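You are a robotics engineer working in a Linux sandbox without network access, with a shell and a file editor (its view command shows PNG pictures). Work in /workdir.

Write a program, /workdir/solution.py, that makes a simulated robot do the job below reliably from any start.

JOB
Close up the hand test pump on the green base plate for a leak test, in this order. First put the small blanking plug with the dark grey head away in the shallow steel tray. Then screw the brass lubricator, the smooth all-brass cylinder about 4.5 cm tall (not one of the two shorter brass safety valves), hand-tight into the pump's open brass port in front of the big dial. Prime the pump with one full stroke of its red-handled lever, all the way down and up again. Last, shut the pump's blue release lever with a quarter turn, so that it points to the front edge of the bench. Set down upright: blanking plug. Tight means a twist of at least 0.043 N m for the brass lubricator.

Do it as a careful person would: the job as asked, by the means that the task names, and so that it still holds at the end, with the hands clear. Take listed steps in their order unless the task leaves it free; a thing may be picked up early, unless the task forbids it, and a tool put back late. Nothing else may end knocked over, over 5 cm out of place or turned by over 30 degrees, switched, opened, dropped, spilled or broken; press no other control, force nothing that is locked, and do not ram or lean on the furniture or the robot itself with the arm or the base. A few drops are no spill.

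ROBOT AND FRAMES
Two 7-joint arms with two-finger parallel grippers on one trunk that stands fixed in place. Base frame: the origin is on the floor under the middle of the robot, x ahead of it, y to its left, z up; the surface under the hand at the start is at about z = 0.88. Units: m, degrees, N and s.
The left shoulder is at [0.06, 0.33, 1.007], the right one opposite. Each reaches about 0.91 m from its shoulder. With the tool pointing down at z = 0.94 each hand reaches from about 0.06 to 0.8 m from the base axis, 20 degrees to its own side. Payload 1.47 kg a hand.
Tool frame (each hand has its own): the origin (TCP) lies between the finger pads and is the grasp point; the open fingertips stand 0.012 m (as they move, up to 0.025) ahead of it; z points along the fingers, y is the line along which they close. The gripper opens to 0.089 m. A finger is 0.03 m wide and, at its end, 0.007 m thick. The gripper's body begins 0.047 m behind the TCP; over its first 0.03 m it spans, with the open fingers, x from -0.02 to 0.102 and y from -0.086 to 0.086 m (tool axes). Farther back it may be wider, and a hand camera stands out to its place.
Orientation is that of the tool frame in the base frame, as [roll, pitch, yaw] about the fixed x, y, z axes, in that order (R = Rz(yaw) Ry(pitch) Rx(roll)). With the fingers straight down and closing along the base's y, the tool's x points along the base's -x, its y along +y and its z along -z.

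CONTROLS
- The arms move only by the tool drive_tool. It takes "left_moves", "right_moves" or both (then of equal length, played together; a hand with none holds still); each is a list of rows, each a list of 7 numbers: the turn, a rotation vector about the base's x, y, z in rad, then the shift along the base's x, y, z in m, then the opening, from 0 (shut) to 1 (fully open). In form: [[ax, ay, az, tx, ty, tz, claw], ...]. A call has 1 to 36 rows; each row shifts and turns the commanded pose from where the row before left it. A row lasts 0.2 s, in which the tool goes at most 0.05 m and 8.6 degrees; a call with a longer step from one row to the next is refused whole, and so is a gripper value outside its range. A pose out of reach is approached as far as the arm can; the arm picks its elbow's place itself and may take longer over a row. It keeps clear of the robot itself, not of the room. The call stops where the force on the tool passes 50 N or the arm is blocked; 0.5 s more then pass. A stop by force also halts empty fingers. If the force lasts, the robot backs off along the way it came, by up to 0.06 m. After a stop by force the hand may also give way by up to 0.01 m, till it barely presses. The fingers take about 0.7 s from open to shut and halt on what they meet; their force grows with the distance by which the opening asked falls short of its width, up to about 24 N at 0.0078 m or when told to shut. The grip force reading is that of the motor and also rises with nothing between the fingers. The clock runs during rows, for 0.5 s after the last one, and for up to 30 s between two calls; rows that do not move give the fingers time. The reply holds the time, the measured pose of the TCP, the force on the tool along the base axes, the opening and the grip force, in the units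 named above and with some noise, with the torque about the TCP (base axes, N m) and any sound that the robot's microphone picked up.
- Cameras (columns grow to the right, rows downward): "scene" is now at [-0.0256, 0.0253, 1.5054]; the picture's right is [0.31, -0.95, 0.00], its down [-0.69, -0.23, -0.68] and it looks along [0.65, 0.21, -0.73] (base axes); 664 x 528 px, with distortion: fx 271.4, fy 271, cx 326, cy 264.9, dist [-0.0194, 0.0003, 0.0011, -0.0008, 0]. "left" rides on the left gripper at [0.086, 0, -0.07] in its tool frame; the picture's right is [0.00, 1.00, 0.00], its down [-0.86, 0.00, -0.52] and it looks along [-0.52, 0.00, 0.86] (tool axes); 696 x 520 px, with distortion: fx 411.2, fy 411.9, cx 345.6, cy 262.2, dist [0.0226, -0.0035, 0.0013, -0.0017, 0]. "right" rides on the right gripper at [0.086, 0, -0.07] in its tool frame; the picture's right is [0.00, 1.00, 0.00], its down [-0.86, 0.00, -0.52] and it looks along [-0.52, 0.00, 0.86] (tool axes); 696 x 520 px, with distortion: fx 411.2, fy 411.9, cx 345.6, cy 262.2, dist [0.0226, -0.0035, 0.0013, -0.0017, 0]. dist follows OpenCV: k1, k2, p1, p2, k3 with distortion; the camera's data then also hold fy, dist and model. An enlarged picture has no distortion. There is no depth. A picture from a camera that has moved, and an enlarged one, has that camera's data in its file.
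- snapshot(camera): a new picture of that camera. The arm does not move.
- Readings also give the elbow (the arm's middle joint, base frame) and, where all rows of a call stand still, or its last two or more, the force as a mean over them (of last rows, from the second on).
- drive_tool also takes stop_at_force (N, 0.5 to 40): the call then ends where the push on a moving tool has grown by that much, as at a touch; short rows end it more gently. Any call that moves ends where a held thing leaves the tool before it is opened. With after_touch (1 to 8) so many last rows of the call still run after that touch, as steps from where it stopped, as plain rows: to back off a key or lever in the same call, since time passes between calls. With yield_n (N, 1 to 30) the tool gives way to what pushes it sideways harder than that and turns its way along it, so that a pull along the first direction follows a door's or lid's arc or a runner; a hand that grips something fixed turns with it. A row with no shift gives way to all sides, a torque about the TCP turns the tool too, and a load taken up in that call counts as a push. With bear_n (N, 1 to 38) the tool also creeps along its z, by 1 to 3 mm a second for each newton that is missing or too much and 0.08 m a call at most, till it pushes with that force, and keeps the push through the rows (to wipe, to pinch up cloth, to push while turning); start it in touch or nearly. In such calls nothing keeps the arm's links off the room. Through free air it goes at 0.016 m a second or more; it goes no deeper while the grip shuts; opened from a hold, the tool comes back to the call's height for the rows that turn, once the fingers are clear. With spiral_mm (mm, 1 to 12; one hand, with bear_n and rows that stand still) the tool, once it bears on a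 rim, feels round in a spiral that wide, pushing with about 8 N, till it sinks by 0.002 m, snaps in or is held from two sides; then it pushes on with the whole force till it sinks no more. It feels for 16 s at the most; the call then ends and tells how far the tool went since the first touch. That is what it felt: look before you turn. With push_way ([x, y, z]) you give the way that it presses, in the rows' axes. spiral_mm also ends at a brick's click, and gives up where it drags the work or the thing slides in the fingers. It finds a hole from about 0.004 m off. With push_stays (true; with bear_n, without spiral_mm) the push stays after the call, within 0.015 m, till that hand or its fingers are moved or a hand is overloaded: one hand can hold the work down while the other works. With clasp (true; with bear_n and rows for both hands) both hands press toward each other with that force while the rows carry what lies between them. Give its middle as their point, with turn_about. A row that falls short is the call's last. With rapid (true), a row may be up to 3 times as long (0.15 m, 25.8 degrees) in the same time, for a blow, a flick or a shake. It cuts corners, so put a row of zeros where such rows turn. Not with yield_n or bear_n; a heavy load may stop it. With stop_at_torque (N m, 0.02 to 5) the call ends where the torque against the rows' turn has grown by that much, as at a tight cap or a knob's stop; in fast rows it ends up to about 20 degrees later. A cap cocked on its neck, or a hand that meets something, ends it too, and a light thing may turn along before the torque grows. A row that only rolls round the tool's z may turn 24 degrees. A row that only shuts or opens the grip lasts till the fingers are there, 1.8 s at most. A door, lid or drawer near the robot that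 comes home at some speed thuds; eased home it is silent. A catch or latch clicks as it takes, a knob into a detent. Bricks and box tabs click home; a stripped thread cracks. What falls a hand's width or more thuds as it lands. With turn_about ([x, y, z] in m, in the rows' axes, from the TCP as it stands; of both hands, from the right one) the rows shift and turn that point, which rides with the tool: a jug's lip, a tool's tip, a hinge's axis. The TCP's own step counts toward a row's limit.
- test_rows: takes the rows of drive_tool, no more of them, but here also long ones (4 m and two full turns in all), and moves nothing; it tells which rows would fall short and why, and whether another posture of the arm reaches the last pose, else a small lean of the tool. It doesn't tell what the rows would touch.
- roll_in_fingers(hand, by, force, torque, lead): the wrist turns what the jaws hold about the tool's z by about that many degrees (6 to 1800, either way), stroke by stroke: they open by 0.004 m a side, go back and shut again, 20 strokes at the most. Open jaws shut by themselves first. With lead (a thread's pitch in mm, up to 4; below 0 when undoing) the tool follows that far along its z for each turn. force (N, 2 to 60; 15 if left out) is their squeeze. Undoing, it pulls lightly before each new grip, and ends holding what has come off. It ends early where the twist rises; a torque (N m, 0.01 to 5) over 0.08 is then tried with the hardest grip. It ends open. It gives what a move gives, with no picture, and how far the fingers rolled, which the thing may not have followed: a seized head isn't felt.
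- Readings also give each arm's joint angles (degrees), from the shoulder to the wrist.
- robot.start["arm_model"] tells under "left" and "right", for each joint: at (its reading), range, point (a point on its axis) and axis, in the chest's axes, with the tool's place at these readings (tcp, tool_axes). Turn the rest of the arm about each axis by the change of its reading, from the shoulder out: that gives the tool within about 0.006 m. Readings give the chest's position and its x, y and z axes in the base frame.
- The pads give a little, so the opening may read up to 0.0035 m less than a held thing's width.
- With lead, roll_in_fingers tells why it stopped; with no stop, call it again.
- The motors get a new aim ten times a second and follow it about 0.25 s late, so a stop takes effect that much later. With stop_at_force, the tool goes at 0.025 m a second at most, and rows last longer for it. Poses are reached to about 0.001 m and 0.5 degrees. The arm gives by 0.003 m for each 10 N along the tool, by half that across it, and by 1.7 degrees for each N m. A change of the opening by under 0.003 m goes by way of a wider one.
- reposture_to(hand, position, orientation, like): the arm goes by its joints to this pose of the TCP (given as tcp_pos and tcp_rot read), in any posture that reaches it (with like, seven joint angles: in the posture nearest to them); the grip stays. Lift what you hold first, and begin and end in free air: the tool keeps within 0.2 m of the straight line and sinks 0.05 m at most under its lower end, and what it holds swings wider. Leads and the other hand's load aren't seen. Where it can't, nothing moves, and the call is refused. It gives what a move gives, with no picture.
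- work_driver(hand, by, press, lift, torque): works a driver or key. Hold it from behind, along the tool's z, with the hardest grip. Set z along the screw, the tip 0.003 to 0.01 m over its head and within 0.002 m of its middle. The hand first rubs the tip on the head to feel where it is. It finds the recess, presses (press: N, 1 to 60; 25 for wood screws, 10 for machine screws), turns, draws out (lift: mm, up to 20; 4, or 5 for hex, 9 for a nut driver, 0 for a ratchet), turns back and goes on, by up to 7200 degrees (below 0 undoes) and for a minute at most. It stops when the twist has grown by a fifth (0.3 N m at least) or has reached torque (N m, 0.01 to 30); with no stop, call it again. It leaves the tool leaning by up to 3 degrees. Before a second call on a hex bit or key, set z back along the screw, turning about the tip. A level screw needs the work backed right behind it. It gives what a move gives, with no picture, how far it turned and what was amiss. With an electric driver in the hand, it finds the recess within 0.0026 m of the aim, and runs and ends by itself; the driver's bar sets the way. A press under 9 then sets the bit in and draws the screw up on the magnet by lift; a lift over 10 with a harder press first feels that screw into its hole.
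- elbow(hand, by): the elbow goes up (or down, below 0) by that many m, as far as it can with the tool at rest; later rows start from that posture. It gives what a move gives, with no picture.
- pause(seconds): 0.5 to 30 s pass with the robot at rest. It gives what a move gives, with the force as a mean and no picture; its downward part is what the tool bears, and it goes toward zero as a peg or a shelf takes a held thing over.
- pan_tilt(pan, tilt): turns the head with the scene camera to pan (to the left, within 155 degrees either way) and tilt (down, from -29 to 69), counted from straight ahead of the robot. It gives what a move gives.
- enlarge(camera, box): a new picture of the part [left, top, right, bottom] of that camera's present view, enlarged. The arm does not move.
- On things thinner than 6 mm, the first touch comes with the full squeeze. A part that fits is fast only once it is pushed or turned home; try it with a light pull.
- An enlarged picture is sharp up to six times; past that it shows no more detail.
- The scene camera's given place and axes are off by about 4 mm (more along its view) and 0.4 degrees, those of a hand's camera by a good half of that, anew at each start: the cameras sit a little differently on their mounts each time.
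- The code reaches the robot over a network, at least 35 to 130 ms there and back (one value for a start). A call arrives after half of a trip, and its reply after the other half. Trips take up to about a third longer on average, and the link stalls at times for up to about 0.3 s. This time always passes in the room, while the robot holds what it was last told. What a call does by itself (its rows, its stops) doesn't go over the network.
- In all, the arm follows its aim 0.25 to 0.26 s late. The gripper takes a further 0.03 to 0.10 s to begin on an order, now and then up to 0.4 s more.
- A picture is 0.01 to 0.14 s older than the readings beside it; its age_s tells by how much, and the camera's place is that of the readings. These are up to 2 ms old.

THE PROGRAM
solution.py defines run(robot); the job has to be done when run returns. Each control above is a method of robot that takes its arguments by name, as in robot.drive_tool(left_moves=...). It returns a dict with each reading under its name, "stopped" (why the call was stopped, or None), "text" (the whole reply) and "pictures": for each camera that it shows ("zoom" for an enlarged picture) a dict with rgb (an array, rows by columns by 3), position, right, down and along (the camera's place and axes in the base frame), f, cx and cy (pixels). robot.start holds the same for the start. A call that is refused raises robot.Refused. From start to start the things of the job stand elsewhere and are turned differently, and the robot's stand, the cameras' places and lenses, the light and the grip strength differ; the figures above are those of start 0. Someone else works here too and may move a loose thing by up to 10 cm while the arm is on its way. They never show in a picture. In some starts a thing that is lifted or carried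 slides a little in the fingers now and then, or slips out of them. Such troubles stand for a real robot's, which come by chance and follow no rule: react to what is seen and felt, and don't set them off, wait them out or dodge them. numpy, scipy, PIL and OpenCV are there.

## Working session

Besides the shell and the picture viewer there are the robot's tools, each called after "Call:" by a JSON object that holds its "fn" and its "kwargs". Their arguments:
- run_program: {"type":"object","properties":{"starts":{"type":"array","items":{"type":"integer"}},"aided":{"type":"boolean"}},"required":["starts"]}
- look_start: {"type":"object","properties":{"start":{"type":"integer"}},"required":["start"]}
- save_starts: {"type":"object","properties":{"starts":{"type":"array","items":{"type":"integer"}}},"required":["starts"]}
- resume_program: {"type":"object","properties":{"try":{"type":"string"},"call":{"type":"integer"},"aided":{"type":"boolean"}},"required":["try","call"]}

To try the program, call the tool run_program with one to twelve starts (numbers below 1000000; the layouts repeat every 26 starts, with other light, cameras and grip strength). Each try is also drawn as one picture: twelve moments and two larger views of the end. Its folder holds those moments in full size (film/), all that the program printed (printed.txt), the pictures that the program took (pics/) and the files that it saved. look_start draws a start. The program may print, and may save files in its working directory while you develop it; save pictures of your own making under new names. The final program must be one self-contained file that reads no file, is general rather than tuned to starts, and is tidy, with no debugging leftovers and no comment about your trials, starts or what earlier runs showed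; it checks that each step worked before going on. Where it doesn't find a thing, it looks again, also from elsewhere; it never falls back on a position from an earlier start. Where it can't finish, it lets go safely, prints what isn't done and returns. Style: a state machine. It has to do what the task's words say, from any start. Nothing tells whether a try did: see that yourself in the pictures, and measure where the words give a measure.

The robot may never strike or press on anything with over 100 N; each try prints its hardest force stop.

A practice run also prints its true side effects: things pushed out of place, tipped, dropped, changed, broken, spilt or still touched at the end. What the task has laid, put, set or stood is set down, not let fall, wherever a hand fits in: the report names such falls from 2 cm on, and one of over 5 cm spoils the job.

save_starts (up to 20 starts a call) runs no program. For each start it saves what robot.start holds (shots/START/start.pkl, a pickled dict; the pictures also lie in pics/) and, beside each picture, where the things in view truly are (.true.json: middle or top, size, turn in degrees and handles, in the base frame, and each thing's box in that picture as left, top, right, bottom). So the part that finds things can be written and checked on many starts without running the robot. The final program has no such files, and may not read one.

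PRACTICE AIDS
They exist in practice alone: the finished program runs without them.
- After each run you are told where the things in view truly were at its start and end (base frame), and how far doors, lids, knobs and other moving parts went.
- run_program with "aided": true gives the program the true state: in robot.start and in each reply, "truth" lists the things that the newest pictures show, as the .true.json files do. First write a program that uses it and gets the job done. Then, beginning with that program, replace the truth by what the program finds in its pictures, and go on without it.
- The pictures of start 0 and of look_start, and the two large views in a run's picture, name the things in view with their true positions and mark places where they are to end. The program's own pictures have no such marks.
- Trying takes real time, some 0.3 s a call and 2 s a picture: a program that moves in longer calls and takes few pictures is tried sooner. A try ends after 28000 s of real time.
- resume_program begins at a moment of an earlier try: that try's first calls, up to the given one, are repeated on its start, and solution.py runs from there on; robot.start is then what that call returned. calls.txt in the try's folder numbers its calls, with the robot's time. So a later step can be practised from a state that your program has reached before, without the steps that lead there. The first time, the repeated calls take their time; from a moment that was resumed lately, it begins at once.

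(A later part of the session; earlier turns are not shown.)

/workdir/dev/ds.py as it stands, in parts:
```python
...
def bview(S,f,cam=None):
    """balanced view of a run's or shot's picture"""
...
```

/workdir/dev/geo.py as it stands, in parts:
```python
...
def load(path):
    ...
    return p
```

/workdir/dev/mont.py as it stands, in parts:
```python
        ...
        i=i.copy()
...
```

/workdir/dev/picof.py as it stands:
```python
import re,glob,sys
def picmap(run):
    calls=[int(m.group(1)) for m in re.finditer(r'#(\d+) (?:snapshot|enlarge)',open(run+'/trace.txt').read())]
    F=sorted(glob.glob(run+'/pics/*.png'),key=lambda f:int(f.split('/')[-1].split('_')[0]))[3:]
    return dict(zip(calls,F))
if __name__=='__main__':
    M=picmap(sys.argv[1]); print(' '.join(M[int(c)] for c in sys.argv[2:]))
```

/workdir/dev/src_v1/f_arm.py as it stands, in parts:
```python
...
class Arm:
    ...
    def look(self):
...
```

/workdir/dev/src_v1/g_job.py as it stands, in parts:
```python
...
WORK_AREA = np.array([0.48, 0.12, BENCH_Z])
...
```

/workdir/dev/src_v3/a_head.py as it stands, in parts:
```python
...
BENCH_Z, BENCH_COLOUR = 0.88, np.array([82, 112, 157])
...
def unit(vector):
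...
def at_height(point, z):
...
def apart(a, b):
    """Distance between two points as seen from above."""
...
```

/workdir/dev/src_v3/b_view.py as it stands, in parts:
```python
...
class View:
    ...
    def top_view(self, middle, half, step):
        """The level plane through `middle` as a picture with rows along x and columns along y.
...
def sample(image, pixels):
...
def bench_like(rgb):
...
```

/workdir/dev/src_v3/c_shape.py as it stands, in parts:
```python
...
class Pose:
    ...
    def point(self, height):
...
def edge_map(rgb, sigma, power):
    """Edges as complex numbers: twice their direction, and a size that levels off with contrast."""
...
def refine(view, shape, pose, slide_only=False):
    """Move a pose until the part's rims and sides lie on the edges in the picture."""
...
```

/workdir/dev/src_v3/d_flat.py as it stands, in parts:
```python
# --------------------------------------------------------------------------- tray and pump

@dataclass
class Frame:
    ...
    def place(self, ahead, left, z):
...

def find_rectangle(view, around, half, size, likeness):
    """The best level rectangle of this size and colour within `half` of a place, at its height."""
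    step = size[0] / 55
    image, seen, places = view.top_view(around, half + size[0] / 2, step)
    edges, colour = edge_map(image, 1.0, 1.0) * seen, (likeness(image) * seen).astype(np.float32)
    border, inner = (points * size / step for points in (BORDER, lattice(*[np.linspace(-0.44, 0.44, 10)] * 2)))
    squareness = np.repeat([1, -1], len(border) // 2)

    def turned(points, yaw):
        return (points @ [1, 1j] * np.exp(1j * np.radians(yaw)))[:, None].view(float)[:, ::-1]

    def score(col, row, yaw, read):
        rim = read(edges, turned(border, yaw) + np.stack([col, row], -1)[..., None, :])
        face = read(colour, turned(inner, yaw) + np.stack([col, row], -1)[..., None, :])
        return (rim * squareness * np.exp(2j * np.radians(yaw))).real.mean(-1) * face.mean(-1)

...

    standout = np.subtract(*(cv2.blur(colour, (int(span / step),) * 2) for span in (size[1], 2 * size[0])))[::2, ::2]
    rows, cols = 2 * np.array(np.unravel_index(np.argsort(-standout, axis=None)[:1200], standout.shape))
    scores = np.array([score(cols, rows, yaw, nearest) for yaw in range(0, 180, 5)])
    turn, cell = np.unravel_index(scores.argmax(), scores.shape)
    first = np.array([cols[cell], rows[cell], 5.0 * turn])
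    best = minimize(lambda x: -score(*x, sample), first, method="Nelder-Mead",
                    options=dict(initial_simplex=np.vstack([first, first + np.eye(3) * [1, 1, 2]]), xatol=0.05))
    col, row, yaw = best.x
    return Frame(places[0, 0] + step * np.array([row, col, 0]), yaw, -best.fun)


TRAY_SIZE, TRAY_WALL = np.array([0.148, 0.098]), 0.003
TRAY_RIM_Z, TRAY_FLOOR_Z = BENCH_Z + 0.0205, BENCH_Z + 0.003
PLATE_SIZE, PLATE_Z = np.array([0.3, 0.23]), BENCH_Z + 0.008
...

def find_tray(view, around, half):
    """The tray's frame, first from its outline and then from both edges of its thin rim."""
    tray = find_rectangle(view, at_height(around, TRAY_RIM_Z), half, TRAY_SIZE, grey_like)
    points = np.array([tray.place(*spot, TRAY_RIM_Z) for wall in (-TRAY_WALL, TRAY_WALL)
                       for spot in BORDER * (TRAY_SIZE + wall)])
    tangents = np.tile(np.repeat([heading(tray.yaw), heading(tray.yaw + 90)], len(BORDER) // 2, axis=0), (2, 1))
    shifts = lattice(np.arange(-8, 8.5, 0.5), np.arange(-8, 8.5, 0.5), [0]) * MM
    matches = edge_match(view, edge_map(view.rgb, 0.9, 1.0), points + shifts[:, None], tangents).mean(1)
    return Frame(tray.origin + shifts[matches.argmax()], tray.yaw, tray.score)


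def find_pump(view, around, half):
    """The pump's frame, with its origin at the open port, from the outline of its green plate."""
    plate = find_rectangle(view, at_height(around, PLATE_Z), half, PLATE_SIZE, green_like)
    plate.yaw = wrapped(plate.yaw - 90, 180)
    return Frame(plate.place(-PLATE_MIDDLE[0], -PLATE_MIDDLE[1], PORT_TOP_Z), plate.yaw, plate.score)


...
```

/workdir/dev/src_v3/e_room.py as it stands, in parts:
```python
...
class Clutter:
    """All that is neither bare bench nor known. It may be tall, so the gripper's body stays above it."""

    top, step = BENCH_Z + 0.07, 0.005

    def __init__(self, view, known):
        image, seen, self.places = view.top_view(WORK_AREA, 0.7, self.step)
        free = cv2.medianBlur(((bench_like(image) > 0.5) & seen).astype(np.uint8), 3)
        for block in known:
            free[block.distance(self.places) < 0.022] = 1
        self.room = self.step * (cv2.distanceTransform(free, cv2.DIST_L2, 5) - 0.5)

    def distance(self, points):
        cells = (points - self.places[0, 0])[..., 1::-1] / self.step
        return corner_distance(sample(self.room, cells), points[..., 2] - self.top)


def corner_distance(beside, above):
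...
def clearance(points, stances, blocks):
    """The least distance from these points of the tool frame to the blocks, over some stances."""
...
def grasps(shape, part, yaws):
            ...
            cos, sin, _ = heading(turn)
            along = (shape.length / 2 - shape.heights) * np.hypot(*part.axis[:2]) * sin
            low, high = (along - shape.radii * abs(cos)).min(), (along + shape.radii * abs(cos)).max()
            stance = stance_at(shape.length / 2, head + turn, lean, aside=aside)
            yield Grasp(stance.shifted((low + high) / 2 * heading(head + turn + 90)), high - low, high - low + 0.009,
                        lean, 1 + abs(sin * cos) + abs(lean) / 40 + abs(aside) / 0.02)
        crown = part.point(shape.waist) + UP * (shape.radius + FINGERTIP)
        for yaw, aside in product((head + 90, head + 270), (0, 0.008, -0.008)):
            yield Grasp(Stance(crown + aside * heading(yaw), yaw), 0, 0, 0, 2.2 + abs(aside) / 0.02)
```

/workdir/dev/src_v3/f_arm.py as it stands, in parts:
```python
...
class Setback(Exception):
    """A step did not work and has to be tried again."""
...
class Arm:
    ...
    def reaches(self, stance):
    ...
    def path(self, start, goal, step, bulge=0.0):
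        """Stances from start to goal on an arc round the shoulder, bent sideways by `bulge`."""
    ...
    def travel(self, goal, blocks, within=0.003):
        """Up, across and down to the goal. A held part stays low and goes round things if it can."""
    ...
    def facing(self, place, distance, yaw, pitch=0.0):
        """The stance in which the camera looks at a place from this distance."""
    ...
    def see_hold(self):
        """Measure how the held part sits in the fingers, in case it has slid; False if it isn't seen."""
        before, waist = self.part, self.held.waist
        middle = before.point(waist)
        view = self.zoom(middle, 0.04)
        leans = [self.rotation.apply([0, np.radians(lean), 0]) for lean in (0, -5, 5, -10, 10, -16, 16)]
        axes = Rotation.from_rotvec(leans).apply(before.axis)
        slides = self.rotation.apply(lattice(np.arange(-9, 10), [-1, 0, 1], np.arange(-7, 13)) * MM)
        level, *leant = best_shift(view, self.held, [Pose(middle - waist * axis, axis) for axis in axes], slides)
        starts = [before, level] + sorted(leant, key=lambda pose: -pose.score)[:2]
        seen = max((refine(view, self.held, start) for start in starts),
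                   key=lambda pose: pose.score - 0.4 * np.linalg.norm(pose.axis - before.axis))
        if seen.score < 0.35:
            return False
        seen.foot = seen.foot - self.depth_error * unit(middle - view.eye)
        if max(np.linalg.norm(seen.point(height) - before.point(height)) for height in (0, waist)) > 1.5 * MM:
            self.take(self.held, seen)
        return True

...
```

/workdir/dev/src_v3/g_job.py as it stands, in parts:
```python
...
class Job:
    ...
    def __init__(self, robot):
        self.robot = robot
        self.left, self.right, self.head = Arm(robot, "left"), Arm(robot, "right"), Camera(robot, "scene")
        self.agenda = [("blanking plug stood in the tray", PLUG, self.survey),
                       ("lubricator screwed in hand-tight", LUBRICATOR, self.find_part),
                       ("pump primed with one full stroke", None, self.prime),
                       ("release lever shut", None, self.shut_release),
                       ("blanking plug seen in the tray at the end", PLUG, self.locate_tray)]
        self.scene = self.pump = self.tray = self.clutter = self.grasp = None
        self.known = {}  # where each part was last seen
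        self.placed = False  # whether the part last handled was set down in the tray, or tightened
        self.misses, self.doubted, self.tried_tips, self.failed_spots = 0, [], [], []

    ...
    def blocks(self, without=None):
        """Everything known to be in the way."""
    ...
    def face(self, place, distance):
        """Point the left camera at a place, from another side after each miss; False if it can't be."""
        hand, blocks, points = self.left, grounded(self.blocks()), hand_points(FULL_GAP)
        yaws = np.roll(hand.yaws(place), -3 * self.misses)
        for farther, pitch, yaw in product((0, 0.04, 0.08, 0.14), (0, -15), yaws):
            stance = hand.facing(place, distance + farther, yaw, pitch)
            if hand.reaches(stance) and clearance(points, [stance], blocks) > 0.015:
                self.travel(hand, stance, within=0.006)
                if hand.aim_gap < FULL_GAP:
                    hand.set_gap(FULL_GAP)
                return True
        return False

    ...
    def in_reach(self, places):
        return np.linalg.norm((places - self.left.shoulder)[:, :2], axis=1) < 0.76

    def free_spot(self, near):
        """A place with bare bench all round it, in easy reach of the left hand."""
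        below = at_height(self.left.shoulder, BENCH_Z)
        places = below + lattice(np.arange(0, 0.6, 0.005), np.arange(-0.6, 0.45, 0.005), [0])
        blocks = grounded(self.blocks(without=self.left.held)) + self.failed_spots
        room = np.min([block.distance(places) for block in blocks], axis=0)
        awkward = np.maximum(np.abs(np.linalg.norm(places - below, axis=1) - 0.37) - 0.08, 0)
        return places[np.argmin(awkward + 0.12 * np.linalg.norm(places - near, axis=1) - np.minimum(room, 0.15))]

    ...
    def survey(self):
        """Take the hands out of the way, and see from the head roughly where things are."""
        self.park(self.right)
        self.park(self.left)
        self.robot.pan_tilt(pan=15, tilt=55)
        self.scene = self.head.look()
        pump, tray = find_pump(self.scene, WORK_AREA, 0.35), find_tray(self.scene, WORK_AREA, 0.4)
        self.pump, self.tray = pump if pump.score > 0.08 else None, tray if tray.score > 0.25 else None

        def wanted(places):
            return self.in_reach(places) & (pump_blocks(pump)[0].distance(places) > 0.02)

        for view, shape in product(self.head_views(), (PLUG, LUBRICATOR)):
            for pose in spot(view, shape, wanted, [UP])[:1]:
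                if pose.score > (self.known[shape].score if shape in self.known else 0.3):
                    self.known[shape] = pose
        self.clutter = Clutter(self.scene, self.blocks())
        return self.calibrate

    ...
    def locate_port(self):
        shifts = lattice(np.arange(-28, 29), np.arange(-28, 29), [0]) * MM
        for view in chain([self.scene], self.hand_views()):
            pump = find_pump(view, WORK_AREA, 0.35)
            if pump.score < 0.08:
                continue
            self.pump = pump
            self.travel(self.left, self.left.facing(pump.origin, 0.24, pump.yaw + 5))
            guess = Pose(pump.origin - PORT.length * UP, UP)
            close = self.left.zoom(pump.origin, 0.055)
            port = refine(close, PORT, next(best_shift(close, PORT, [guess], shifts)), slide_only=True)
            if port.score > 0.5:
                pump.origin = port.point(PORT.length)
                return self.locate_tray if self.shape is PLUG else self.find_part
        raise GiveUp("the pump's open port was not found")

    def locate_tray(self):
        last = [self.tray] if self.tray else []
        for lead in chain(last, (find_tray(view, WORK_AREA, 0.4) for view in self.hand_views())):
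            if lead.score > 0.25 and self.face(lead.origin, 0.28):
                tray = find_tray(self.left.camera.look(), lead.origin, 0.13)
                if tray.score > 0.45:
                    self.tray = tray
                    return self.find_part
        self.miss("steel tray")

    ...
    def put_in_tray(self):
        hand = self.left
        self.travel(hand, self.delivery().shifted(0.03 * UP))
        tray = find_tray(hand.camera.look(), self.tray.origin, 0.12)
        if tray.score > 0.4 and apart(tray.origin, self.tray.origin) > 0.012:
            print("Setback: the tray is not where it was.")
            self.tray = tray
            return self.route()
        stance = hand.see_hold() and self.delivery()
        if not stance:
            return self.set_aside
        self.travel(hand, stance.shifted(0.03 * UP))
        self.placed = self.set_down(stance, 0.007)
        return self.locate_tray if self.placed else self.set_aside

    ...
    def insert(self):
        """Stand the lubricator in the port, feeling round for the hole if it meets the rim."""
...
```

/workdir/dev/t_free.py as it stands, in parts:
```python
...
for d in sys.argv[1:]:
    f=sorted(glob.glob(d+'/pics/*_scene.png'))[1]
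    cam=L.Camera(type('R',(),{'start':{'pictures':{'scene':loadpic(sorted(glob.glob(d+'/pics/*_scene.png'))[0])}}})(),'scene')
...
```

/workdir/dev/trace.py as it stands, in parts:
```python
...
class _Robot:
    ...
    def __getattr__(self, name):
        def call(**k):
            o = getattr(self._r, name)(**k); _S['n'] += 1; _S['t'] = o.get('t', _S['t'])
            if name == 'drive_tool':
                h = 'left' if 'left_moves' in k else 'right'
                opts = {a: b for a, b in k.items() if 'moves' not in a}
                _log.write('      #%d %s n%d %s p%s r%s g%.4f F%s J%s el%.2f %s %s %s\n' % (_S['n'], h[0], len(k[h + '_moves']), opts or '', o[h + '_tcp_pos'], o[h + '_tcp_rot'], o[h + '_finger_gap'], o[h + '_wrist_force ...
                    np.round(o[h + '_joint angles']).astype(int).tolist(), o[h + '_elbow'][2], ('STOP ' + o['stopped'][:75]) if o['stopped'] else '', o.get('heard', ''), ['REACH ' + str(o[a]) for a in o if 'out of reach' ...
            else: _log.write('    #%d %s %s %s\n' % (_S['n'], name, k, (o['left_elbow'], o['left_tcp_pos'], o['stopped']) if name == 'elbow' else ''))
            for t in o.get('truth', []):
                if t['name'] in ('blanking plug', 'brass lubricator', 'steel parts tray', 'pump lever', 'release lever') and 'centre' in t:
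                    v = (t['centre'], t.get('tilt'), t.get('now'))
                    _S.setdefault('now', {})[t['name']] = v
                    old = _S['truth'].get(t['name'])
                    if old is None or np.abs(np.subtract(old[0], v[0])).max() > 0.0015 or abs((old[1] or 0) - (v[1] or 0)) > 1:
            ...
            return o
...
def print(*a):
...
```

View /workdir/view/m.png

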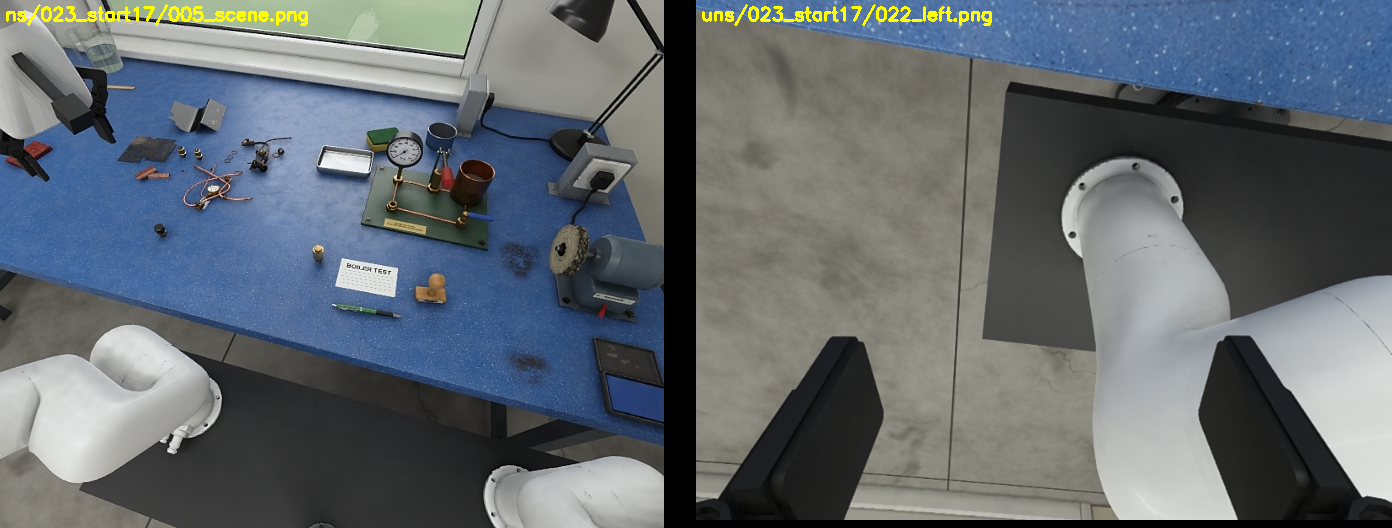

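```bash
cd /workdir && python3 - <<'EOF'
def sub(p,old,new,n=1):
    s=open(p).read(); assert s.count(old)==n,(p,old,s.count(old)); open(p,'w').write(s.replace(old,new))
p='src/d_flat.py'
sub(p,'''def find_rectangle(view, around, half, size, likeness):
    """The best level rectangle of this size and colour within `half` of a place, at its height."""
    step = size[0] / 55
    image, seen, places = view.top_view(around, half + size[0] / 2, step)
    edges, colour = edge_map(image, 1.0, 1.0) * seen, (likeness(image) * seen).astype(np.float32)
''','''def find_rectangle(view, around, half, size, likeness, wanted=None):
    """The best level rectangle of this size and colour within `half` of a place, at its height."""
    step = size[0] / 55
    image, seen, places = view.top_view(around, half + size[0] / 2, step)
    seen &= wanted(places) if wanted else True
    edges, colour = edge_map(image, 1.0, 1.0) * seen, (likeness(image) * seen).astype(np.float32)
''')
sub(p,'''def find_tray(view, around, half):
    """The tray's frame, first from its outline and then from both edges of its thin rim."""
    tray = find_rectangle(view, at_height(around, TRAY_RIM_Z), half, TRAY_SIZE, grey_like)
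''','''def find_tray(view, bench, around=WORK_AREA, half=0.4):
    """The tray's frame, first from its outline and then from both edges of its thin rim."""
    tray = find_rectangle(view, at_height(around, TRAY_RIM_Z), half, TRAY_SIZE, grey_like, bench.bears)
''')
sub(p,'''def find_pump(view, around, half):
    """The pump's frame, with its origin at the open port, from the outline of its green plate."""
    plate = find_rectangle(view, at_height(around, PLATE_Z), half, PLATE_SIZE, green_like)
''','''def find_pump(view, bench):
    """The pump's frame, with its origin at the open port, from the outline of its green plate."""
    plate = find_rectangle(view, at_height(WORK_AREA, PLATE_Z), 0.35, PLATE_SIZE, green_like, bench.bears)
''')
sub(p,'''# --------------------------------------------------------------------------- tray and pump

''','''# --------------------------------------------------------------------------- bench, tray and pump

class Bench:
    """Maps of the bench top as the head sees it: where it is bare, and how far it extends."""

    step = 0.005

    def __init__(self, view):
        image, seen, self.places = view.top_view(WORK_AREA, 0.7, self.step)
        self.bare = cv2.medianBlur(((bench_like(image) > 0.5) & seen).astype(np.uint8), 3)
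        wide = cv2.findNonZero(cv2.morphologyEx(self.bare, cv2.MORPH_OPEN, np.ones((9, 9))))
        self.extent = np.zeros(self.bare.shape, np.float32)
        if wide is not None:
            cv2.fillConvexPoly(self.extent, cv2.convexHull(wide), 1)

    def read(self, layer, points):
        return sample(layer, (points - self.places[0, 0])[..., 1::-1] / self.step)

    def bears(self, points):
        return self.read(self.extent, points) > 0


''')
p='src/e_room.py'
sub(p,'''    top, step = BENCH_Z + 0.07, 0.005

    def __init__(self, view, known):
        image, seen, self.places = view.top_view(WORK_AREA, 0.7, self.step)
        free = cv2.medianBlur(((bench_like(image) > 0.5) & seen).astype(np.uint8), 3)
        for block in known:
            free[block.distance(self.places) < 0.022] = 1
        self.room = self.step * (cv2.distanceTransform(free, cv2.DIST_L2, 5) - 0.5)

    def distance(self, points):
        cells = (points - self.places[0, 0])[..., 1::-1] / self.step
        return corner_distance(sample(self.room, cells), points[..., 2] - self.top)
''','''    top = BENCH_Z + 0.07

    def __init__(self, bench, known):
        self.bench, free = bench, bench.bare.copy()
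        for block in known:
            free[block.distance(bench.places) < 0.022] = 1
        self.room = bench.step * (cv2.distanceTransform(free, cv2.DIST_L2, 5) - 0.5)

    def distance(self, points):
        return corner_distance(self.bench.read(self.room, points), points[..., 2] - self.top)
''')
sub(p,'0, 0, 0, 2.2 + abs(aside) / 0.02)','0, 0, 0, 3 + abs(aside) / 0.02)')
p='src/g_job.py'
sub(p,'self.scene = self.pump = self.tray','self.scene = self.bench = self.pump = self.tray')
sub(p,'''        return np.linalg.norm((places - self.left.shoulder)[:, :2], axis=1) < 0.76
''','''        return self.bench.bears(places) & (np.linalg.norm((places - self.left.shoulder)[:, :2], axis=1) < 0.76)
''')
sub(p,'np.minimum(room, 0.15)','np.minimum(room, 0.13)')
sub(p,'''        pump, tray = find_pump(self.scene, WORK_AREA, 0.35), find_tray(self.scene, WORK_AREA, 0.4)
''','''        self.bench = Bench(self.scene)
        if not self.bench.extent.any():
            raise Setback("the bench is not to be seen")
        pump, tray = find_pump(self.scene, self.bench), find_tray(self.scene, self.bench)
''')
sub(p,'Clutter(self.scene, self.blocks())','Clutter(self.bench, self.blocks())')
sub(p,'find_pump(view, WORK_AREA, 0.35)','find_pump(view, self.bench)')
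sub(p,'find_tray(view, WORK_AREA, 0.4)','find_tray(view, self.bench)')
sub(p,'find_tray(self.left.camera.look(), lead.origin, 0.13)','find_tray(self.left.camera.look(), self.bench, lead.origin, 0.13)')
sub(p,'find_tray(hand.camera.look(), self.tray.origin, 0.12)','find_tray(hand.camera.look(), self.bench, self.tray.origin, 0.12)')
sub(p,'''        for farther, pitch, yaw in product((0, 0.04, 0.08, 0.14), (0, -15), yaws):
            stance = hand.facing(place, distance + farther, yaw, pitch)
            if hand.reaches(stance) and clearance(points, [stance], blocks) > 0.015:
                self.travel(hand, stance, within=0.006)
''','''        stances = (hand.facing(place, distance + farther, yaw, pitch)
                   for farther, pitch, yaw in product((0, 0.04, 0.08, 0.14), (0, -15), yaws))
        clear = (stance for stance in stances if hand.reaches(stance) and clearance(points, [stance], blocks) > 0.015)
        for stance in islice(clear, 0, 6, 2):
            with suppress(Setback):
                self.travel(hand, stance, within=0.006)
''')
p='src/f_arm.py'
sub(p,'''        seen = max((refine(view, self.held, start) for start in starts),
                   key=lambda pose: pose.score - 0.4 * np.linalg.norm(pose.axis - before.axis))
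        if seen.score < 0.35:
            return False
        seen.foot = seen.foot - self.depth_error * unit(middle - view.eye)
''','''        fits, sight = [refine(view, self.held, start) for start in starts], unit(middle - view.eye)
        telling = [pose for pose in fits if abs(pose.axis @ sight) < 0.995]  # end on, the lean does not show
        seen = max([level] + telling, key=lambda pose: pose.score - 0.4 * np.linalg.norm(pose.axis - before.axis))
        if seen.score < 0.35:
            return False
        seen.foot = seen.foot - self.depth_error * sight * (seen is not level)
''')
EOF
cat dev/t_tray2.py | head -30; ls shots | wc -l; ls shots/1000 shots/1000/pics
```

```text
import sys; sys.path.insert(0,'dev')
from t_tray import *
C=list(cases())
import itertools
def fine(v,f,z,sizes):
    t=np.linspace(-0.42,0.42,30)
    edges=S.edge_map(v.rgb,0.9,1.0)
    ring=np.concatenate([np.column_stack([t,0*t+side])[:,::o] for o in (1,-1) for side in (-.5,.5)])
    def score(fr):
        pts=np.concatenate([ring*s for s in sizes]); 
        P=np.column_stack([pts@np.array([S.heading(fr.yaw)[:2],S.heading(fr.yaw+90)[:2]])+fr.origin[:2],np.full(len(pts),z)])
        T=np.tile(np.repeat([S.heading(fr.yaw),S.heading(fr.yaw+90)],60,0),(len(sizes),1))
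        return P,T
    P,T=score(f); sh=S.lattice(np.arange(-8,8.1,.5),np.arange(-8,8.1,.5),[0])*.001
    sc=S.edge_match(v,edges,P+sh[:,None],T).mean(1)
    return f.origin+sh[sc.argmax()],sc.max()
for z in (0.902,0.900,0.898):
  for o,w in ((0.149,0.004),(0.151,0.004),(0.151,0.006),(0.149,0.006),(0.147,0.004)):
    R=[fine(v,f,z,[np.array([o,o-.05]),np.array([o-w,o-.05-w])]) for run,v,t,f in C]
    e=np.array([(r[0]-c[2])[:2] for r,c in zip(R,C)])*1000
    print(z,o,w,'score %.2f'%np.mean([r[1] for r in R]),'mean',e.mean(0).round(1),'sd',e.std(0).round(1),'max',np.abs(e).max().round(1))
for z in (0.902,0.9,0.898,0.896):
    e=np.array([(S.find_rectangle(v,S.at_height(t,z),0.1,S.TRAY_SIZE,S.grey_like).origin-t)[:2] for run,v,t,f in C])*1000
    print(z,'coarse',e.mean(0).round(1),e.std(0).round(1),np.abs(e).max().round(1))
66
shots/1000:
pics
start.pkl

shots/1000/pics:
000_left.json
000_left.png
000_left.true.json
000_right.json
000_right.png
000_right.true.json
000_scene.json
000_scene.png
000_scene.true.json
```

```bash
cd /workdir && python3 - <<'EOF'
def sub(p,old,new,n=1):
    s=open(p).read(); assert s.count(old)==n,(p,old,s.count(old)); open(p,'w').write(s.replace(old,new))
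p='src/f_arm.py'
sub(p,'''        fits, sight = [refine(view, self.held, start) for start in starts], unit(middle - view.eye)
        telling = [pose for pose in fits if abs(pose.axis @ sight) < 0.995]  # end on, the lean does not show
        seen = max([level] + telling, key=lambda pose: pose.score - 0.4 * np.linalg.norm(pose.axis - before.axis))
        if seen.score < 0.35:
            return False
        seen.foot = seen.foot - self.depth_error * sight * (seen is not level)
''','''        seen = max((refine(view, self.held, start) for start in starts),
                   key=lambda pose: pose.score - 0.4 * np.linalg.norm(pose.axis - before.axis))
        if seen.score < 0.35:
            return False
        head, sight = seen.point(self.held.length), unit(middle - view.eye)
        if abs(seen.axis @ sight) > 0.995:  # seen end on, its lean does not show
            seen.axis = before.axis
        seen.foot = head - self.held.length * seen.axis - self.depth_error * sight
''')
EOF
cat > dev/t_tray3.py <<'EOF'
import sys,glob,re,ast,pickle,numpy as np,time
sys.path.insert(0,'dev'); from ds import *
L=lib(); np.set_printoptions(precision=3,suppress=True,linewidth=220)
rows=[]
def second(v,b,t):
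    class B:
        def bears(s,P): return b.bears(P)&(np.linalg.norm((P-t)[...,:2],axis=-1)>0.1)
    return L.find_tray(v,B())
ims=[]
for d in sys.argv[1:]:
    F=sorted(glob.glob(d+'/pics/*_scene.png'))
    if 'shots' in d:
        T=json.load(open(F[0].replace('.png','.true.json'))); T=T if isinstance(T,list) else T['things']
        t=[x for x in T if x['name']=='steel parts tray']
        t=np.array(t[0].get('centre') or t[0].get('top') or t[0].get('middle')) if t else None
        f=F[0]
    else:
        if len(F)<2 or not F[0].endswith('000_scene.png'): continue
        f=F[1]; t=None
    v=bview(L,f); b=L.Bench(v); tr=L.find_tray(v,b); s2=second(v,b,tr.origin); p=L.find_pump(v,b)
    xs=b.places[b.extent>0]
    print(d,'tray',tr.origin[:2],'s%.2f'%tr.score,'err',None if t is None else round(L.apart(t,tr.origin),3),'| next',s2.origin[:2],'%.2f'%s2.score,'| pump %.2f'%p.score,'front %.3f'%xs[np.abs(xs[:,1]-0.3)<0.01,0].min(),flush=True)
EOF
(python3 dev/t_tray3.py runs/013_* runs/017_* runs/018_* runs/021_* runs/023_* > /tmp/a.txt 2>&1 & python3 dev/t_tray3.py shots/* > /tmp/b.txt 2>&1; wait); cat /tmp/a.txt; cut -c7- /tmp/b.txt
```

```text
runs/013_start0 tray [0.566 0.216] s0.81 err None | next [0.83  0.069] 0.38 | pump 0.33 front 0.185
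runs/013_start2 tray [0.58  0.227] s0.91 err None | next [0.843 0.005] 0.40 | pump 0.20 front 0.190
runs/013_start4 tray [0.669 0.248] s0.82 err None | next [ 0.461 -0.052] 0.47 | pump 0.37 front 0.190
runs/013_start5 tray [0.704 0.263] s0.88 err None | next [0.366 0.13 ] 0.34 | pump 0.35 front 0.195
runs/013_start7 tray [0.609 0.118] s0.77 err None | next [ 0.844 -0.051] 0.38 | pump 0.33 front 0.190
runs/013_start8 tray [0.477 0.158] s0.89 err None | next [ 0.452 -0.093] 0.44 | pump 0.22 front 0.180
runs/017_start1 tray [0.741 0.241] s0.74 err None | next [ 0.465 -0.039] 0.39 | pump 0.35 front 0.185
runs/017_start10 tray [0.542 0.149] s0.90 err None | next [0.783 0.017] 0.34 | pump 0.32 front 0.140
runs/017_start11 tray [0.702 0.195] s0.75 err None | next [ 0.405 -0.047] 0.39 | pump 0.32 front 0.140
runs/017_start3 tray [0.477 0.177] s0.89 err None | next [0.786 0.016] 0.35 | pump 0.41 front 0.140
runs/017_start6 tray [0.27  0.254] s0.90 err None | next [0.775 0.008] 0.43 | pump 0.32 front 0.140
runs/017_start9 tray [0.719 0.2  ] s0.91 err None | next [ 0.801 -0.   ] 0.38 | pump 0.24 front 0.190
runs/018_start38 tray [0.313 0.281] s0.85 err None | next [0.844 0.013] 0.33 | pump 0.20 front 0.190
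runs/018_start39 tray [0.497 0.234] s0.91 err None | next [0.804 0.001] 0.46 | pump 0.12 front 0.190
runs/018_start40 tray [0.61 0.25] s0.87 err None | next [ 0.465 -0.07 ] 0.44 | pump 0.34 front 0.190
runs/021_start0 tray [0.566 0.215] s0.81 err None | next [0.829 0.069] 0.38 | pump 0.33 front 0.185
runs/021_start2 tray [0.58  0.227] s0.91 err None | next [0.843 0.005] 0.40 | pump 0.20 front 0.190
runs/021_start4 tray [0.668 0.247] s0.82 err None | next [ 0.461 -0.052] 0.47 | pump 0.37 front 0.190
runs/021_start5 tray [0.704 0.263] s0.88 err None | next [0.854 0.081] 0.35 | pump 0.35 front 0.195
runs/021_start7 tray [0.609 0.119] s0.77 err None | next [ 0.845 -0.051] 0.38 | pump 0.34 front 0.190
runs/021_start8 tray [0.477 0.158] s0.89 err None | next [ 0.452 -0.093] 0.44 | pump 0.22 front 0.180
runs/023_start12 tray [0.316 0.278] s0.91 err None | next [0.848 0.009] 0.35 | pump 0.29 front 0.195
runs/023_start13 tray [0.493 0.221] s0.83 err None | next [ 0.461 -0.058] 0.44 | pump 0.10 front 0.185
runs/023_start14 tray [0.607 0.24 ] s0.60 err None | next [ 0.463 -0.077] 0.42 | pump 0.36 front 0.190
runs/023_start15 tray [0.568 0.186] s0.92 err None | next [ 0.801 -0.04 ] 0.33 | pump 0.27 front 0.145
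runs/023_start16 tray [0.595 0.171] s0.74 err None | next [0.779 0.012] 0.32 | pump 0.42 front 0.140
runs/023_start17 tray [0.835 0.012] s0.35 err None | next [0.73  0.169] 0.87 | pump 0.21 front 0.185
0 tray [0.565 0.215] s0.82 err 0.012 | next [0.816 0.073] 0.39 | pump 0.34 front 0.185
1 tray [0.756 0.245] s0.74 err 0.012 | next [ 0.467 -0.039] 0.40 | pump 0.35 front 0.190
10 tray [0.541 0.147] s0.89 err 0.007 | next [0.779 0.018] 0.37 | pump 0.33 front 0.105
1000 tray [0.312 0.273] s0.90 err 0.004 | next [0.898 0.211] 0.53 | pump 0.21 front 0.190
1001 tray [0.493 0.23 ] s0.92 err 0.009 | next [ 0.461 -0.052] 0.45 | pump 0.16 front 0.185
1002 tray [0.615 0.261] s0.86 err 0.017 | next [0.854 0.031] 0.42 | pump 0.33 front 0.195
1003 tray [0.557 0.18 ] s0.80 err 0.004 | next [ 0.911 -0.014] 0.42 | pump 0.25 front 0.150
1004 tray [0.599 0.169] s0.83 err 0.01 | next [0.309 0.054] 0.34 | pump 0.38 front 0.145
1005 tray [ 0.945 -0.277] s0.22 err 0.49 | next [0.841 0.01 ] 0.37 | pump 0.22 front 0.195
1006 tray [0.521 0.269] s0.89 err 0.009 | next [0.819 0.073] 0.42 | pump 0.21 front 0.185
1007 tray [0.643 0.144] s0.89 err 0.004 | next [ 0.448 -0.094] 0.35 | pump 0.23 front 0.195
1008 tray [0.57  0.259] s0.88 err 0.005 | next [0.783 0.007] 0.39 | pump 0.29 front 0.145
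1009 tray [0.638 0.19 ] s0.64 err 0.005 | next [0.83  0.211] 0.58 | pump 0.40 front 0.140
1010 tray [0.566 0.118] s0.88 err 0.009 | next [0.871 0.144] 0.54 | pump 0.15 front 0.195
1011 tray [0.879 0.189] s0.48 err 0.225 | next [0.628 0.221] 0.44 | pump 0.19 front 0.185
1012 tray [0.614 0.22 ] s0.75 err 0.002 | next [0.849 0.019] 0.34 | pump 0.37 front 0.190
1013 tray [0.505 0.207] s0.87 err 0.005 | next [ 0.811 -0.013] 0.41 | pump 0.10 front 0.195
1014 tray [0.558 0.214] s0.80 err 0.018 | next [0.82  0.258] 0.50 | pump 0.29 front 0.180
1015 tray [0.746 0.223] s0.61 err 0.015 | next [ 0.466 -0.077] 0.39 | pump 0.34 front 0.190
1016 tray [0.579 0.222] s0.66 err 0.012 | next [ 0.937 -0.33 ] 0.14 | pump 0.39 front 0.190
1017 tray [0.488 0.178] s0.92 err 0.009 | next [0.9   0.207] 0.48 | pump 0.17 front 0.150
1018 tray [0.662 0.255] s0.87 err 0.012 | next [ 0.458 -0.066] 0.43 | pump 0.36 front 0.185
1019 tray [0.804 0.066] s0.39 err 0.214 | next [0.358 0.132] 0.35 | pump 0.19 front 0.185
1020 tray [0.275 0.25 ] s0.92 err 0.003 | next [0.787 0.011] 0.36 | pump 0.29 front 0.145
1021 tray [0.61  0.108] s0.84 err 0.005 | next [ 0.812 -0.053] 0.37 | pump 0.25 front 0.190
1022 tray [0.481 0.162] s0.92 err 0.011 | next [ 0.454 -0.093] 0.43 | pump 0.25 front 0.185
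1023 tray [0.72  0.202] s0.90 err 0.001 | next [0.826 0.011] 0.38 | pump 0.31 front 0.190
1024 tray [0.552 0.147] s0.83 err 0.004 | next [0.903 0.196] 0.46 | pump 0.17 front 0.150
1025 tray [ 0.401 -0.055] s0.46 err 0.387 | next [0.739 0.003] 0.37 | pump 0.21 front 0.140
1026 tray [0.321 0.278] s0.90 err 0.008 | next [0.818 0.007] 0.36 | pump 0.23 front 0.200
1027 tray [0.508 0.235] s0.92 err 0.007 | next [ 0.472 -0.047] 0.45 | pump 0.23 front 0.195
1028 tray [0.624 0.26 ] s0.73 err 0.02 | next [ 0.471 -0.068] 0.48 | pump 0.31 front 0.195
1029 tray [0.551 0.173] s0.89 err 0.012 | next [0.886 0.192] 0.59 | pump 0.24 front 0.145
1030 tray [0.609 0.184] s0.77 err 0.013 | next [0.745 0.007] 0.36 | pump 0.19 front 0.150
1031 tray [0.74  0.166] s0.88 err 0.005 | next [0.842 0.012] 0.37 | pump 0.36 front 0.190
1032 tray [0.528 0.259] s0.88 err 0.004 | next [0.816 0.051] 0.41 | pump 0.05 front 0.190
1033 tray [0.644 0.147] s0.75 err 0.007 | next [ 0.84  -0.045] 0.36 | pump 0.39 front 0.190
1034 tray [0.565 0.265] s0.92 err 0.008 | next [0.742 0.006] 0.40 | pump 0.14 front 0.140
1035 tray [0.625 0.185] s0.89 err 0.019 | next [0.869 0.184] 0.36 | pump 0.32 front 0.135
1036 tray [0.556 0.117] s0.78 err 0.011 | next [0.885 0.146] 0.50 | pump 0.39 front 0.190
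1037 tray [0.842 0.187] s0.60 err 0.188 | next [0.637 0.082] 0.40 | pump 0.31 front 0.190
1038 tray [0.619 0.224] s0.90 err 0.008 | next [0.809 0.008] 0.37 | pump 0.28 front 0.195
1039 tray [0.501 0.207] s0.91 err 0.004 | next [0.842 0.007] 0.36 | pump 0.30 front 0.190
11 tray [0.7   0.196] s0.78 err 0.005 | next [ 0.405 -0.069] 0.39 | pump 0.36 front 0.140
12 tray [0.317 0.278] s0.91 err 0.004 | next [0.836 0.012] 0.35 | pump 0.28 front 0.195
13 tray [0.492 0.22 ] s0.83 err 0.015 | next [ 0.798 -0.007] 0.41 | pump 0.10 front 0.185
14 tray [0.614 0.245] s0.53 err 0.003 | next [ 0.464 -0.054] 0.45 | pump 0.34 front 0.190
15 tray [0.568 0.185] s0.91 err 0.009 | next [ 0.799 -0.041] 0.33 | pump 0.26 front 0.145
16 tray [0.595 0.171] s0.76 err 0.013 | next [0.309 0.057] 0.34 | pump 0.41 front 0.140
17 tray [0.712 0.311] s0.42 err 0.145 | next [0.834 0.014] 0.36 | pump 0.22 front 0.185
18 tray [0.516 0.269] s0.90 err 0.012 | next [0.893 0.472] 0.38 | pump 0.30 front 0.180
19 tray [0.637 0.15 ] s0.85 err 0.012 | next [0.929 0.303] 0.30 | pump 0.36 front 0.180
2 tray [0.581 0.228] s0.90 err 0.006 | next [0.839 0.005] 0.40 | pump 0.19 front 0.190
20 tray [0.574 0.262] s0.89 err 0.009 | next [0.776 0.016] 0.38 | pump 0.33 front 0.155
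21 tray [0.849 0.197] s0.45 err 0.207 | next [0.788 0.02 ] 0.41 | pump 0.31 front 0.145
22 tray [0.571 0.126] s0.78 err 0.009 | next [ 0.406 -0.119] 0.34 | pump 0.37 front 0.195
23 tray [0.666 0.199] s0.68 err 0.014 | next [0.895 0.441] 0.30 | pump 0.38 front 0.190
24 tray [0.609 0.227] s0.86 err 0.01 | next [0.807 0.009] 0.44 | pump 0.15 front 0.185
25 tray [0.491 0.202] s0.85 err 0.014 | next [0.854 0.192] 0.49 | pump 0.21 front 0.185
3 tray [0.477 0.178] s0.89 err 0.005 | next [0.764 0.012] 0.34 | pump 0.42 front 0.145
4 tray [0.668 0.248] s0.83 err 0.004 | next [ 0.461 -0.051] 0.46 | pump 0.38 front 0.190
5 tray [0.705 0.263] s0.88 err 0.012 | next [0.848 0.076] 0.35 | pump 0.34 front 0.195
6 tray [0.271 0.254] s0.91 err 0.003 | next [0.905 0.183] 0.48 | pump 0.31 front 0.145
7 tray [0.61  0.117] s0.79 err 0.007 | next [ 0.856 -0.042] 0.31 | pump 0.33 front 0.195
8 tray [0.478 0.16 ] s0.89 err 0.014 | next [0.921 0.189] 0.27 | pump 0.22 front 0.185
9 tray [0.845 0.014] s0.40 err 0.224 | next [ 0.445 -0.05 ] 0.37 | pump 0.22 front 0.090
```

```bash
cd /workdir && python3 - <<'EOF'
p='src/d_flat.py'; s=open(p).read()
a=s.index('    def score(col, row, yaw, read):'); b=s.index('    col, row, yaw = best.x')
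s=s[:a]+'''    def score(yaw, mean):
        along = (edges * np.exp(2j * np.radians(yaw))).real.astype(np.float32)
        return mean(along, turned(border, yaw), squareness) * mean(colour, turned(inner, yaw), 1)

    def everywhere(layer, points, weights):
        reach = int(np.abs(points).max()) + 1
        kernel = np.zeros((2 * reach + 1,) * 2, np.float32)
        np.add.at(kernel, tuple(np.round(points + reach).astype(int).T[::-1]), weights / len(points))
        return cv2.filter2D(layer, -1, kernel, borderType=cv2.BORDER_CONSTANT)

    def cost(trial):
        return -score(trial[2], lambda layer, points, weights: (weights * sample(layer, points + trial[:2])).mean())

    scores = np.array([score(yaw, everywhere) for yaw in range(0, 180, 4)])
    first = np.array(np.unravel_index(scores.argmax(), scores.shape))[::-1] * [1.0, 1.0, 4.0]
    best = minimize(cost, first, method="Nelder-Mead",
                    options=dict(initial_simplex=np.vstack([first, first + np.eye(3) * [1, 1, 2]]), xatol=0.05))
'''+s[b:]
open(p,'w').write(s)
EOF
python3 - <<'EOF'
p='/workdir/dev/t_tray3.py'; s=open(p).read()
s=s.replace("p=L.find_pump(v,b)","t0=time.time(); p=L.find_pump(v,b); dt=time.time()-t0; p2=second(v,b,p.place(*L.PLATE_MIDDLE),L.find_pump,0.2)")
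s=s.replace("def second(v,b,t):","def second(v,b,t,F=L.find_tray,r=0.1):").replace(">0.1)",">r)").replace("return L.find_tray(v,B())","return F(v,B())")
s=s.replace("'| pump %.2f'%p.score","'| pump',p.origin[:2],'%.2f next %.2f %.1fs'%(p.score,p2.score,dt)")
open(p,'w').write(s)
EOF
(python3 dev/t_tray3.py runs/013_* runs/017_* runs/018_* runs/023_* shots/? shots/1? shots/2? > /tmp/a.txt 2>&1 & python3 dev/t_tray3.py shots/10?? > /tmp/b.txt 2>&1; wait); cat /tmp/a.txt /tmp/b.txt | sed 's/^runs.//; s/^shots.//; s/front.*//; s/tray //' | awk '{ if ($0 ~ /s0\.[0-6]/ || $0 ~ /err 0\.0?[3-9]/ || $0 ~ /err 0\.[1-9]/ || $0 ~ /\] 0\.(0|1[0-2]).* next .* .*s $/ || $0 ~ /0\.[5-9][0-9] \| pump/ || $0 ~ /Error|Traceback/) print }'; cat /tmp/a.txt /tmp/b.txt | grep -oP 'next \K0\.\d+(?= \d)' | sort | tail -3; cat /tmp/a.txt /tmp/b.txt | wc -l
```

```text
023_start13 [0.493 0.221] s0.83 err None | next [ 0.799 -0.013] 0.44 | pump [0.578 0.007] 0.10 next 0.02 0.3s 
023_start14 [0.607 0.24 ] s0.60 err None | next [ 0.463 -0.054] 0.43 | pump [0.59  0.008] 0.37 next 0.02 0.3s 
13 [0.492 0.22 ] s0.83 err 0.015 | next [0.823 0.234] 0.46 | pump [0.572 0.004] 0.10 next 0.03 0.6s 
14 [0.606 0.24 ] s0.57 err 0.007 | next [ 0.464 -0.054] 0.45 | pump [0.588 0.01 ] 0.34 next 0.02 0.6s 
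17 [0.728 0.17 ] s0.67 err 0.015 | next [0.834 0.014] 0.36 | pump [0.573 0.014] 0.22 next 0.03 0.4s 
23 [0.666 0.198] s0.68 err 0.014 | next [0.368 0.017] 0.34 | pump [ 0.595 -0.027] 0.38 next 0.03 0.4s 
1000 [0.312 0.273] s0.90 err 0.004 | next [0.898 0.21 ] 0.53 | pump [0.584 0.013] 0.21 next 0.03 0.4s 
1009 [0.638 0.19 ] s0.64 err 0.005 | next [0.83  0.211] 0.58 | pump [0.545 0.017] 0.40 next 0.02 0.3s 
1010 [0.566 0.118] s0.88 err 0.009 | next [0.871 0.144] 0.54 | pump [ 0.591 -0.042] 0.15 next 0.02 0.5s 
1013 [0.505 0.207] s0.87 err 0.005 | next [ 0.814 -0.008] 0.41 | pump [0.589 0.009] 0.10 next 0.03 0.3s 
1014 [0.558 0.214] s0.80 err 0.018 | next [0.82  0.258] 0.50 | pump [0.565 0.067] 0.29 next 0.01 0.3s 
1015 [0.746 0.223] s0.61 err 0.015 | next [ 0.466 -0.054] 0.42 | pump [0.593 0.013] 0.35 next 0.02 0.3s 
1016 [0.578 0.222] s0.66 err 0.013 | next [0.36  0.002] 0.33 | pump [0.586 0.003] 0.39 next 0.03 0.3s 
1027 [0.507 0.235] s0.92 err 0.007 | next [0.863 0.395] 0.51 | pump [0.588 0.015] 0.22 next 0.03 0.3s 
1029 [0.551 0.173] s0.89 err 0.012 | next [0.886 0.192] 0.59 | pump [ 0.528 -0.038] 0.24 next 0.03 0.3s 
1032 [0.529 0.259] s0.88 err 0.004 | next [0.85  0.066] 0.42 | pump [0.582 0.053] 0.05 next 0.02 0.4s 
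1036 [0.556 0.117] s0.78 err 0.011 | next [0.885 0.146] 0.50 | pump [ 0.584 -0.041] 0.39 next 0.02 0.5s 
1037 [0.65  0.192] s0.91 err 0.004 | next [0.842 0.187] 0.60 | pump [ 0.598 -0.032] 0.32 next 0.04 0.4s 
0.04
0.04
0.04
87
```

```bash
cd /workdir && for d in runs/013_* runs/017_* runs/018_* runs/021_* runs/023_*; do [ -f $d/trace.txt ] && awk '/^== /{st=$2} /find_tray/{ if (st!="survey") {s=$NF; gsub(/[s)]/,"",s); printf "%s:%s ", substr(st,1,3), s} } END{print ""}' $d/trace.txt; done
```

```text
loc:0.91 loc:0.90 
loc:0.91 loc:0.93 
loc:0.88 loc:0.86 put:0.43 loc:0.84 
loc:0.88 loc:0.93 put:0.60 loc:0.93 
loc:0.78 loc:0.87 
loc:0.91 loc:0.90 put:0.54 loc:0.88 
loc:0.75 put:0.51 loc:0.73 loc:0.70 
loc:0.93 put:0.51 loc:0.91 loc:0.91 
loc:0.88 put:0.48 loc:0.82 loc:0.82 
loc:0.90 put:0.51 loc:0.89 loc:0.89 
loc:0.91 put:0.59 loc:0.90 loc:0.90 
loc:0.94 put:0.57 loc:0.93 loc:0.93 
loc:0.88 put:0.39 loc:0.80 
loc:0.92 loc:0.91 put:0.61 loc:0.90 
loc:0.85 put:0.50 loc:0.85 
loc:0.91 loc:0.92 put:0.56 loc:0.91 
loc:0.84 loc:0.84 put:0.46 loc:0.82 
loc:0.89 put:0.62 loc:0.87 
loc:0.89 put:0.36 loc:0.88 
loc:0.91 loc:0.88 put:0.58 loc:0.85 
loc:0.87 loc:0.87 loc:0.87 put:0.54 loc:0.82 
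loc:0.89 loc:0.90 loc:0.90 loc:0.90 put:0.49 loc:0.88 
loc:0.83 loc:0.81 put:0.54 loc:0.83 put:0.53 loc:0.81 
loc:0.48 
```

```bash
cd /workdir && sed -i 's/if tray.score > 0.45:/if tray.score > 0.6:/' src/g_job.py && n=$(grep -n 'lubricator slipped' runs/023_start16/trace.txt | cut -d: -f1) && sed -n "$n,+150p" runs/023_start16/trace.txt | grep -vE '^      #|refine|with_col' | cut -c1-230 | head -48; python3 dev/mont.py view/m.png 4 0.45 $(python3 dev/picof.py runs/023_start16 $(sed -n "$n,+190p" runs/023_start16/trace.txt | grep -oP '#\K\d+(?= (snapshot|enlarge))' | head -16))
```

```text
>> Setback: the lubricator slipped out of the fingers.
== find_part  call 108 t 235
    #111 snapshot {'camera': 'left'} 
  spot -> [Pose([0.5357, 0.0127, 0.88] t0 h0 s0.46), Pose([0.5371, 0.0145, 0.925] t180 h-180 s0.42), Pose([0.5388, -0.1574, 0.925] t180 h-180 s0.35)]
    #113 enlarge {'camera': 'left', 'box': [234, 176, 460, 345]} 
  spot -> [Pose([0.498, 0.0233, 0.925] t180 h-180 s0.32), Pose([0.5219, -0.0056, 0.88] t0 h0 s0.32), Pose([0.4987, 0.0154, 0.88] t0 h0 s0.30)]
  inspect -> None
    #115 enlarge {'camera': 'left', 'box': [234, 175, 459, 343]} 
  spot -> [Pose([0.5535, -0.02, 0.892] t90 h-168 s0.34), Pose([0.5465, 0.0199, 0.892] t90 h-96 s0.34), Pose([0.4952, -0.0197, 0.892] t90 h-84 s0.33)]
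  inspect -> None
    #117 enlarge {'camera': 'scene', 'box': [77, 179, 328, 379]} 
  spot -> [Pose([0.6114, 0.4122, 0.892] t90 h-120 s0.28), Pose([0.5891, 0.3681, 0.892] t90 h78 s0.26), Pose([0.6005, 0.3702, 0.925] t180 h-180 s0.21)]
    #119 enlarge {'camera': 'left', 'box': [234, 176, 459, 344]} 
  spot -> [Pose([0.5968, 0.3709, 0.925] t180 h-180 s0.27), Pose([0.6017, 0.3778, 0.88] t0 h0 s0.23), Pose([0.6289, 0.4048, 0.892] t90 h-132 s0.19)]
  inspect -> None
    #120 enlarge {'camera': 'scene', 'box': [223, 166, 465, 358]} 
  spot -> [Pose([0.5301, -0.1541, 0.925] t180 h-180 s0.41), Pose([0.6524, -0.0816, 0.925] t180 h-180 s0.39), Pose([0.5207, -0.1517, 0.88] t0 h0 s0.37)]
    #122 reposture_to {'hand': 'left', 'position': [0.25, 0.44, 1.22], 'like': [10, -40, 0, 105, 0, 115, -120], 'orientation': [-180.0, 0.0, -110.00000000000001]} 
    #124 enlarge {'camera': 'left', 'box': [234, 177, 459, 345]} 
  spot -> [Pose([0.5477, 0.0234, 0.925] t180 h-180 s0.47), Pose([0.5383, 0.0105, 0.88] t0 h0 s0.45), Pose([0.5474, 0.0254, 0.88] t0 h0 s0.42)]
  inspect -> None
    #126 enlarge {'camera': 'left', 'box': [234, 174, 460, 343]} 
  spot -> [Pose([0.3211, -0.074, 0.892] t90 h96 s0.33), Pose([0.3031, -0.0421, 0.88] t0 h0 s0.29), Pose([0.3023, -0.0419, 0.925] t180 h-180 s0.29)]
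  inspect -> None
    #128 snapshot {'camera': 'left'} 
  spot -> [Pose([0.5348, 0.0128, 0.88] t0 h0 s0.47), Pose([0.5358, 0.0139, 0.925] t180 h-180 s0.40), Pose([0.6634, -0.0819, 0.925] t180 h-180 s0.37)]
    #130 enlarge {'camera': 'left', 'box': [233, 176, 458, 344]} 
  spot -> [Pose([0.6032, 0.1694, 0.88] t0 h0 s0.34), Pose([0.6066, 0.1698, 0.925] t180 h-180 s0.33), Pose([0.5901, 0.1618, 0.892] t90 h30 s0.24)]
  inspect -> None
    #133 enlarge {'camera': 'left', 'box': [232, 171, 459, 341]} 
  spot -> [Pose([0.8032, 0.1221, 0.892] t90 h-144 s0.15), Pose([0.7588, 0.1326, 0.88] t0 h0 s0.13), Pose([0.7816, 0.0939, 0.892] t90 h102 s0.13)]
  inspect -> None
    #136 snapshot {'camera': 'left'} 
  spot -> [Pose([0.4005, -0.1052, 0.892] t90 h162 s0.37), Pose([0.3509, -0.0914, 0.892] t90 h-12 s0.35), Pose([0.5704, -0.007, 0.892] t90 h-162 s0.34)]
    #139 enlarge {'camera': 'left', 'box': [250, 190, 437, 329]} 
  spot -> [Pose([0.5404, 0.0228, 0.925] t180 h-180 s0.50), Pose([0.5212, -0.0103, 0.88] t0 h0 s0.41), Pose([0.5439, 0.0012, 0.892] t90 h-126 s0.40)]
  inspect -> Pose([0.536, 0.0095, 0.9142] t113 h-112 s0.78)
== pick  call 139 t 349
  best_grasp -> Grasp(St([0.5277, -0.0122, 0.9242] y-82 p-25.0) w0.034 rank 2.6) way1
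```

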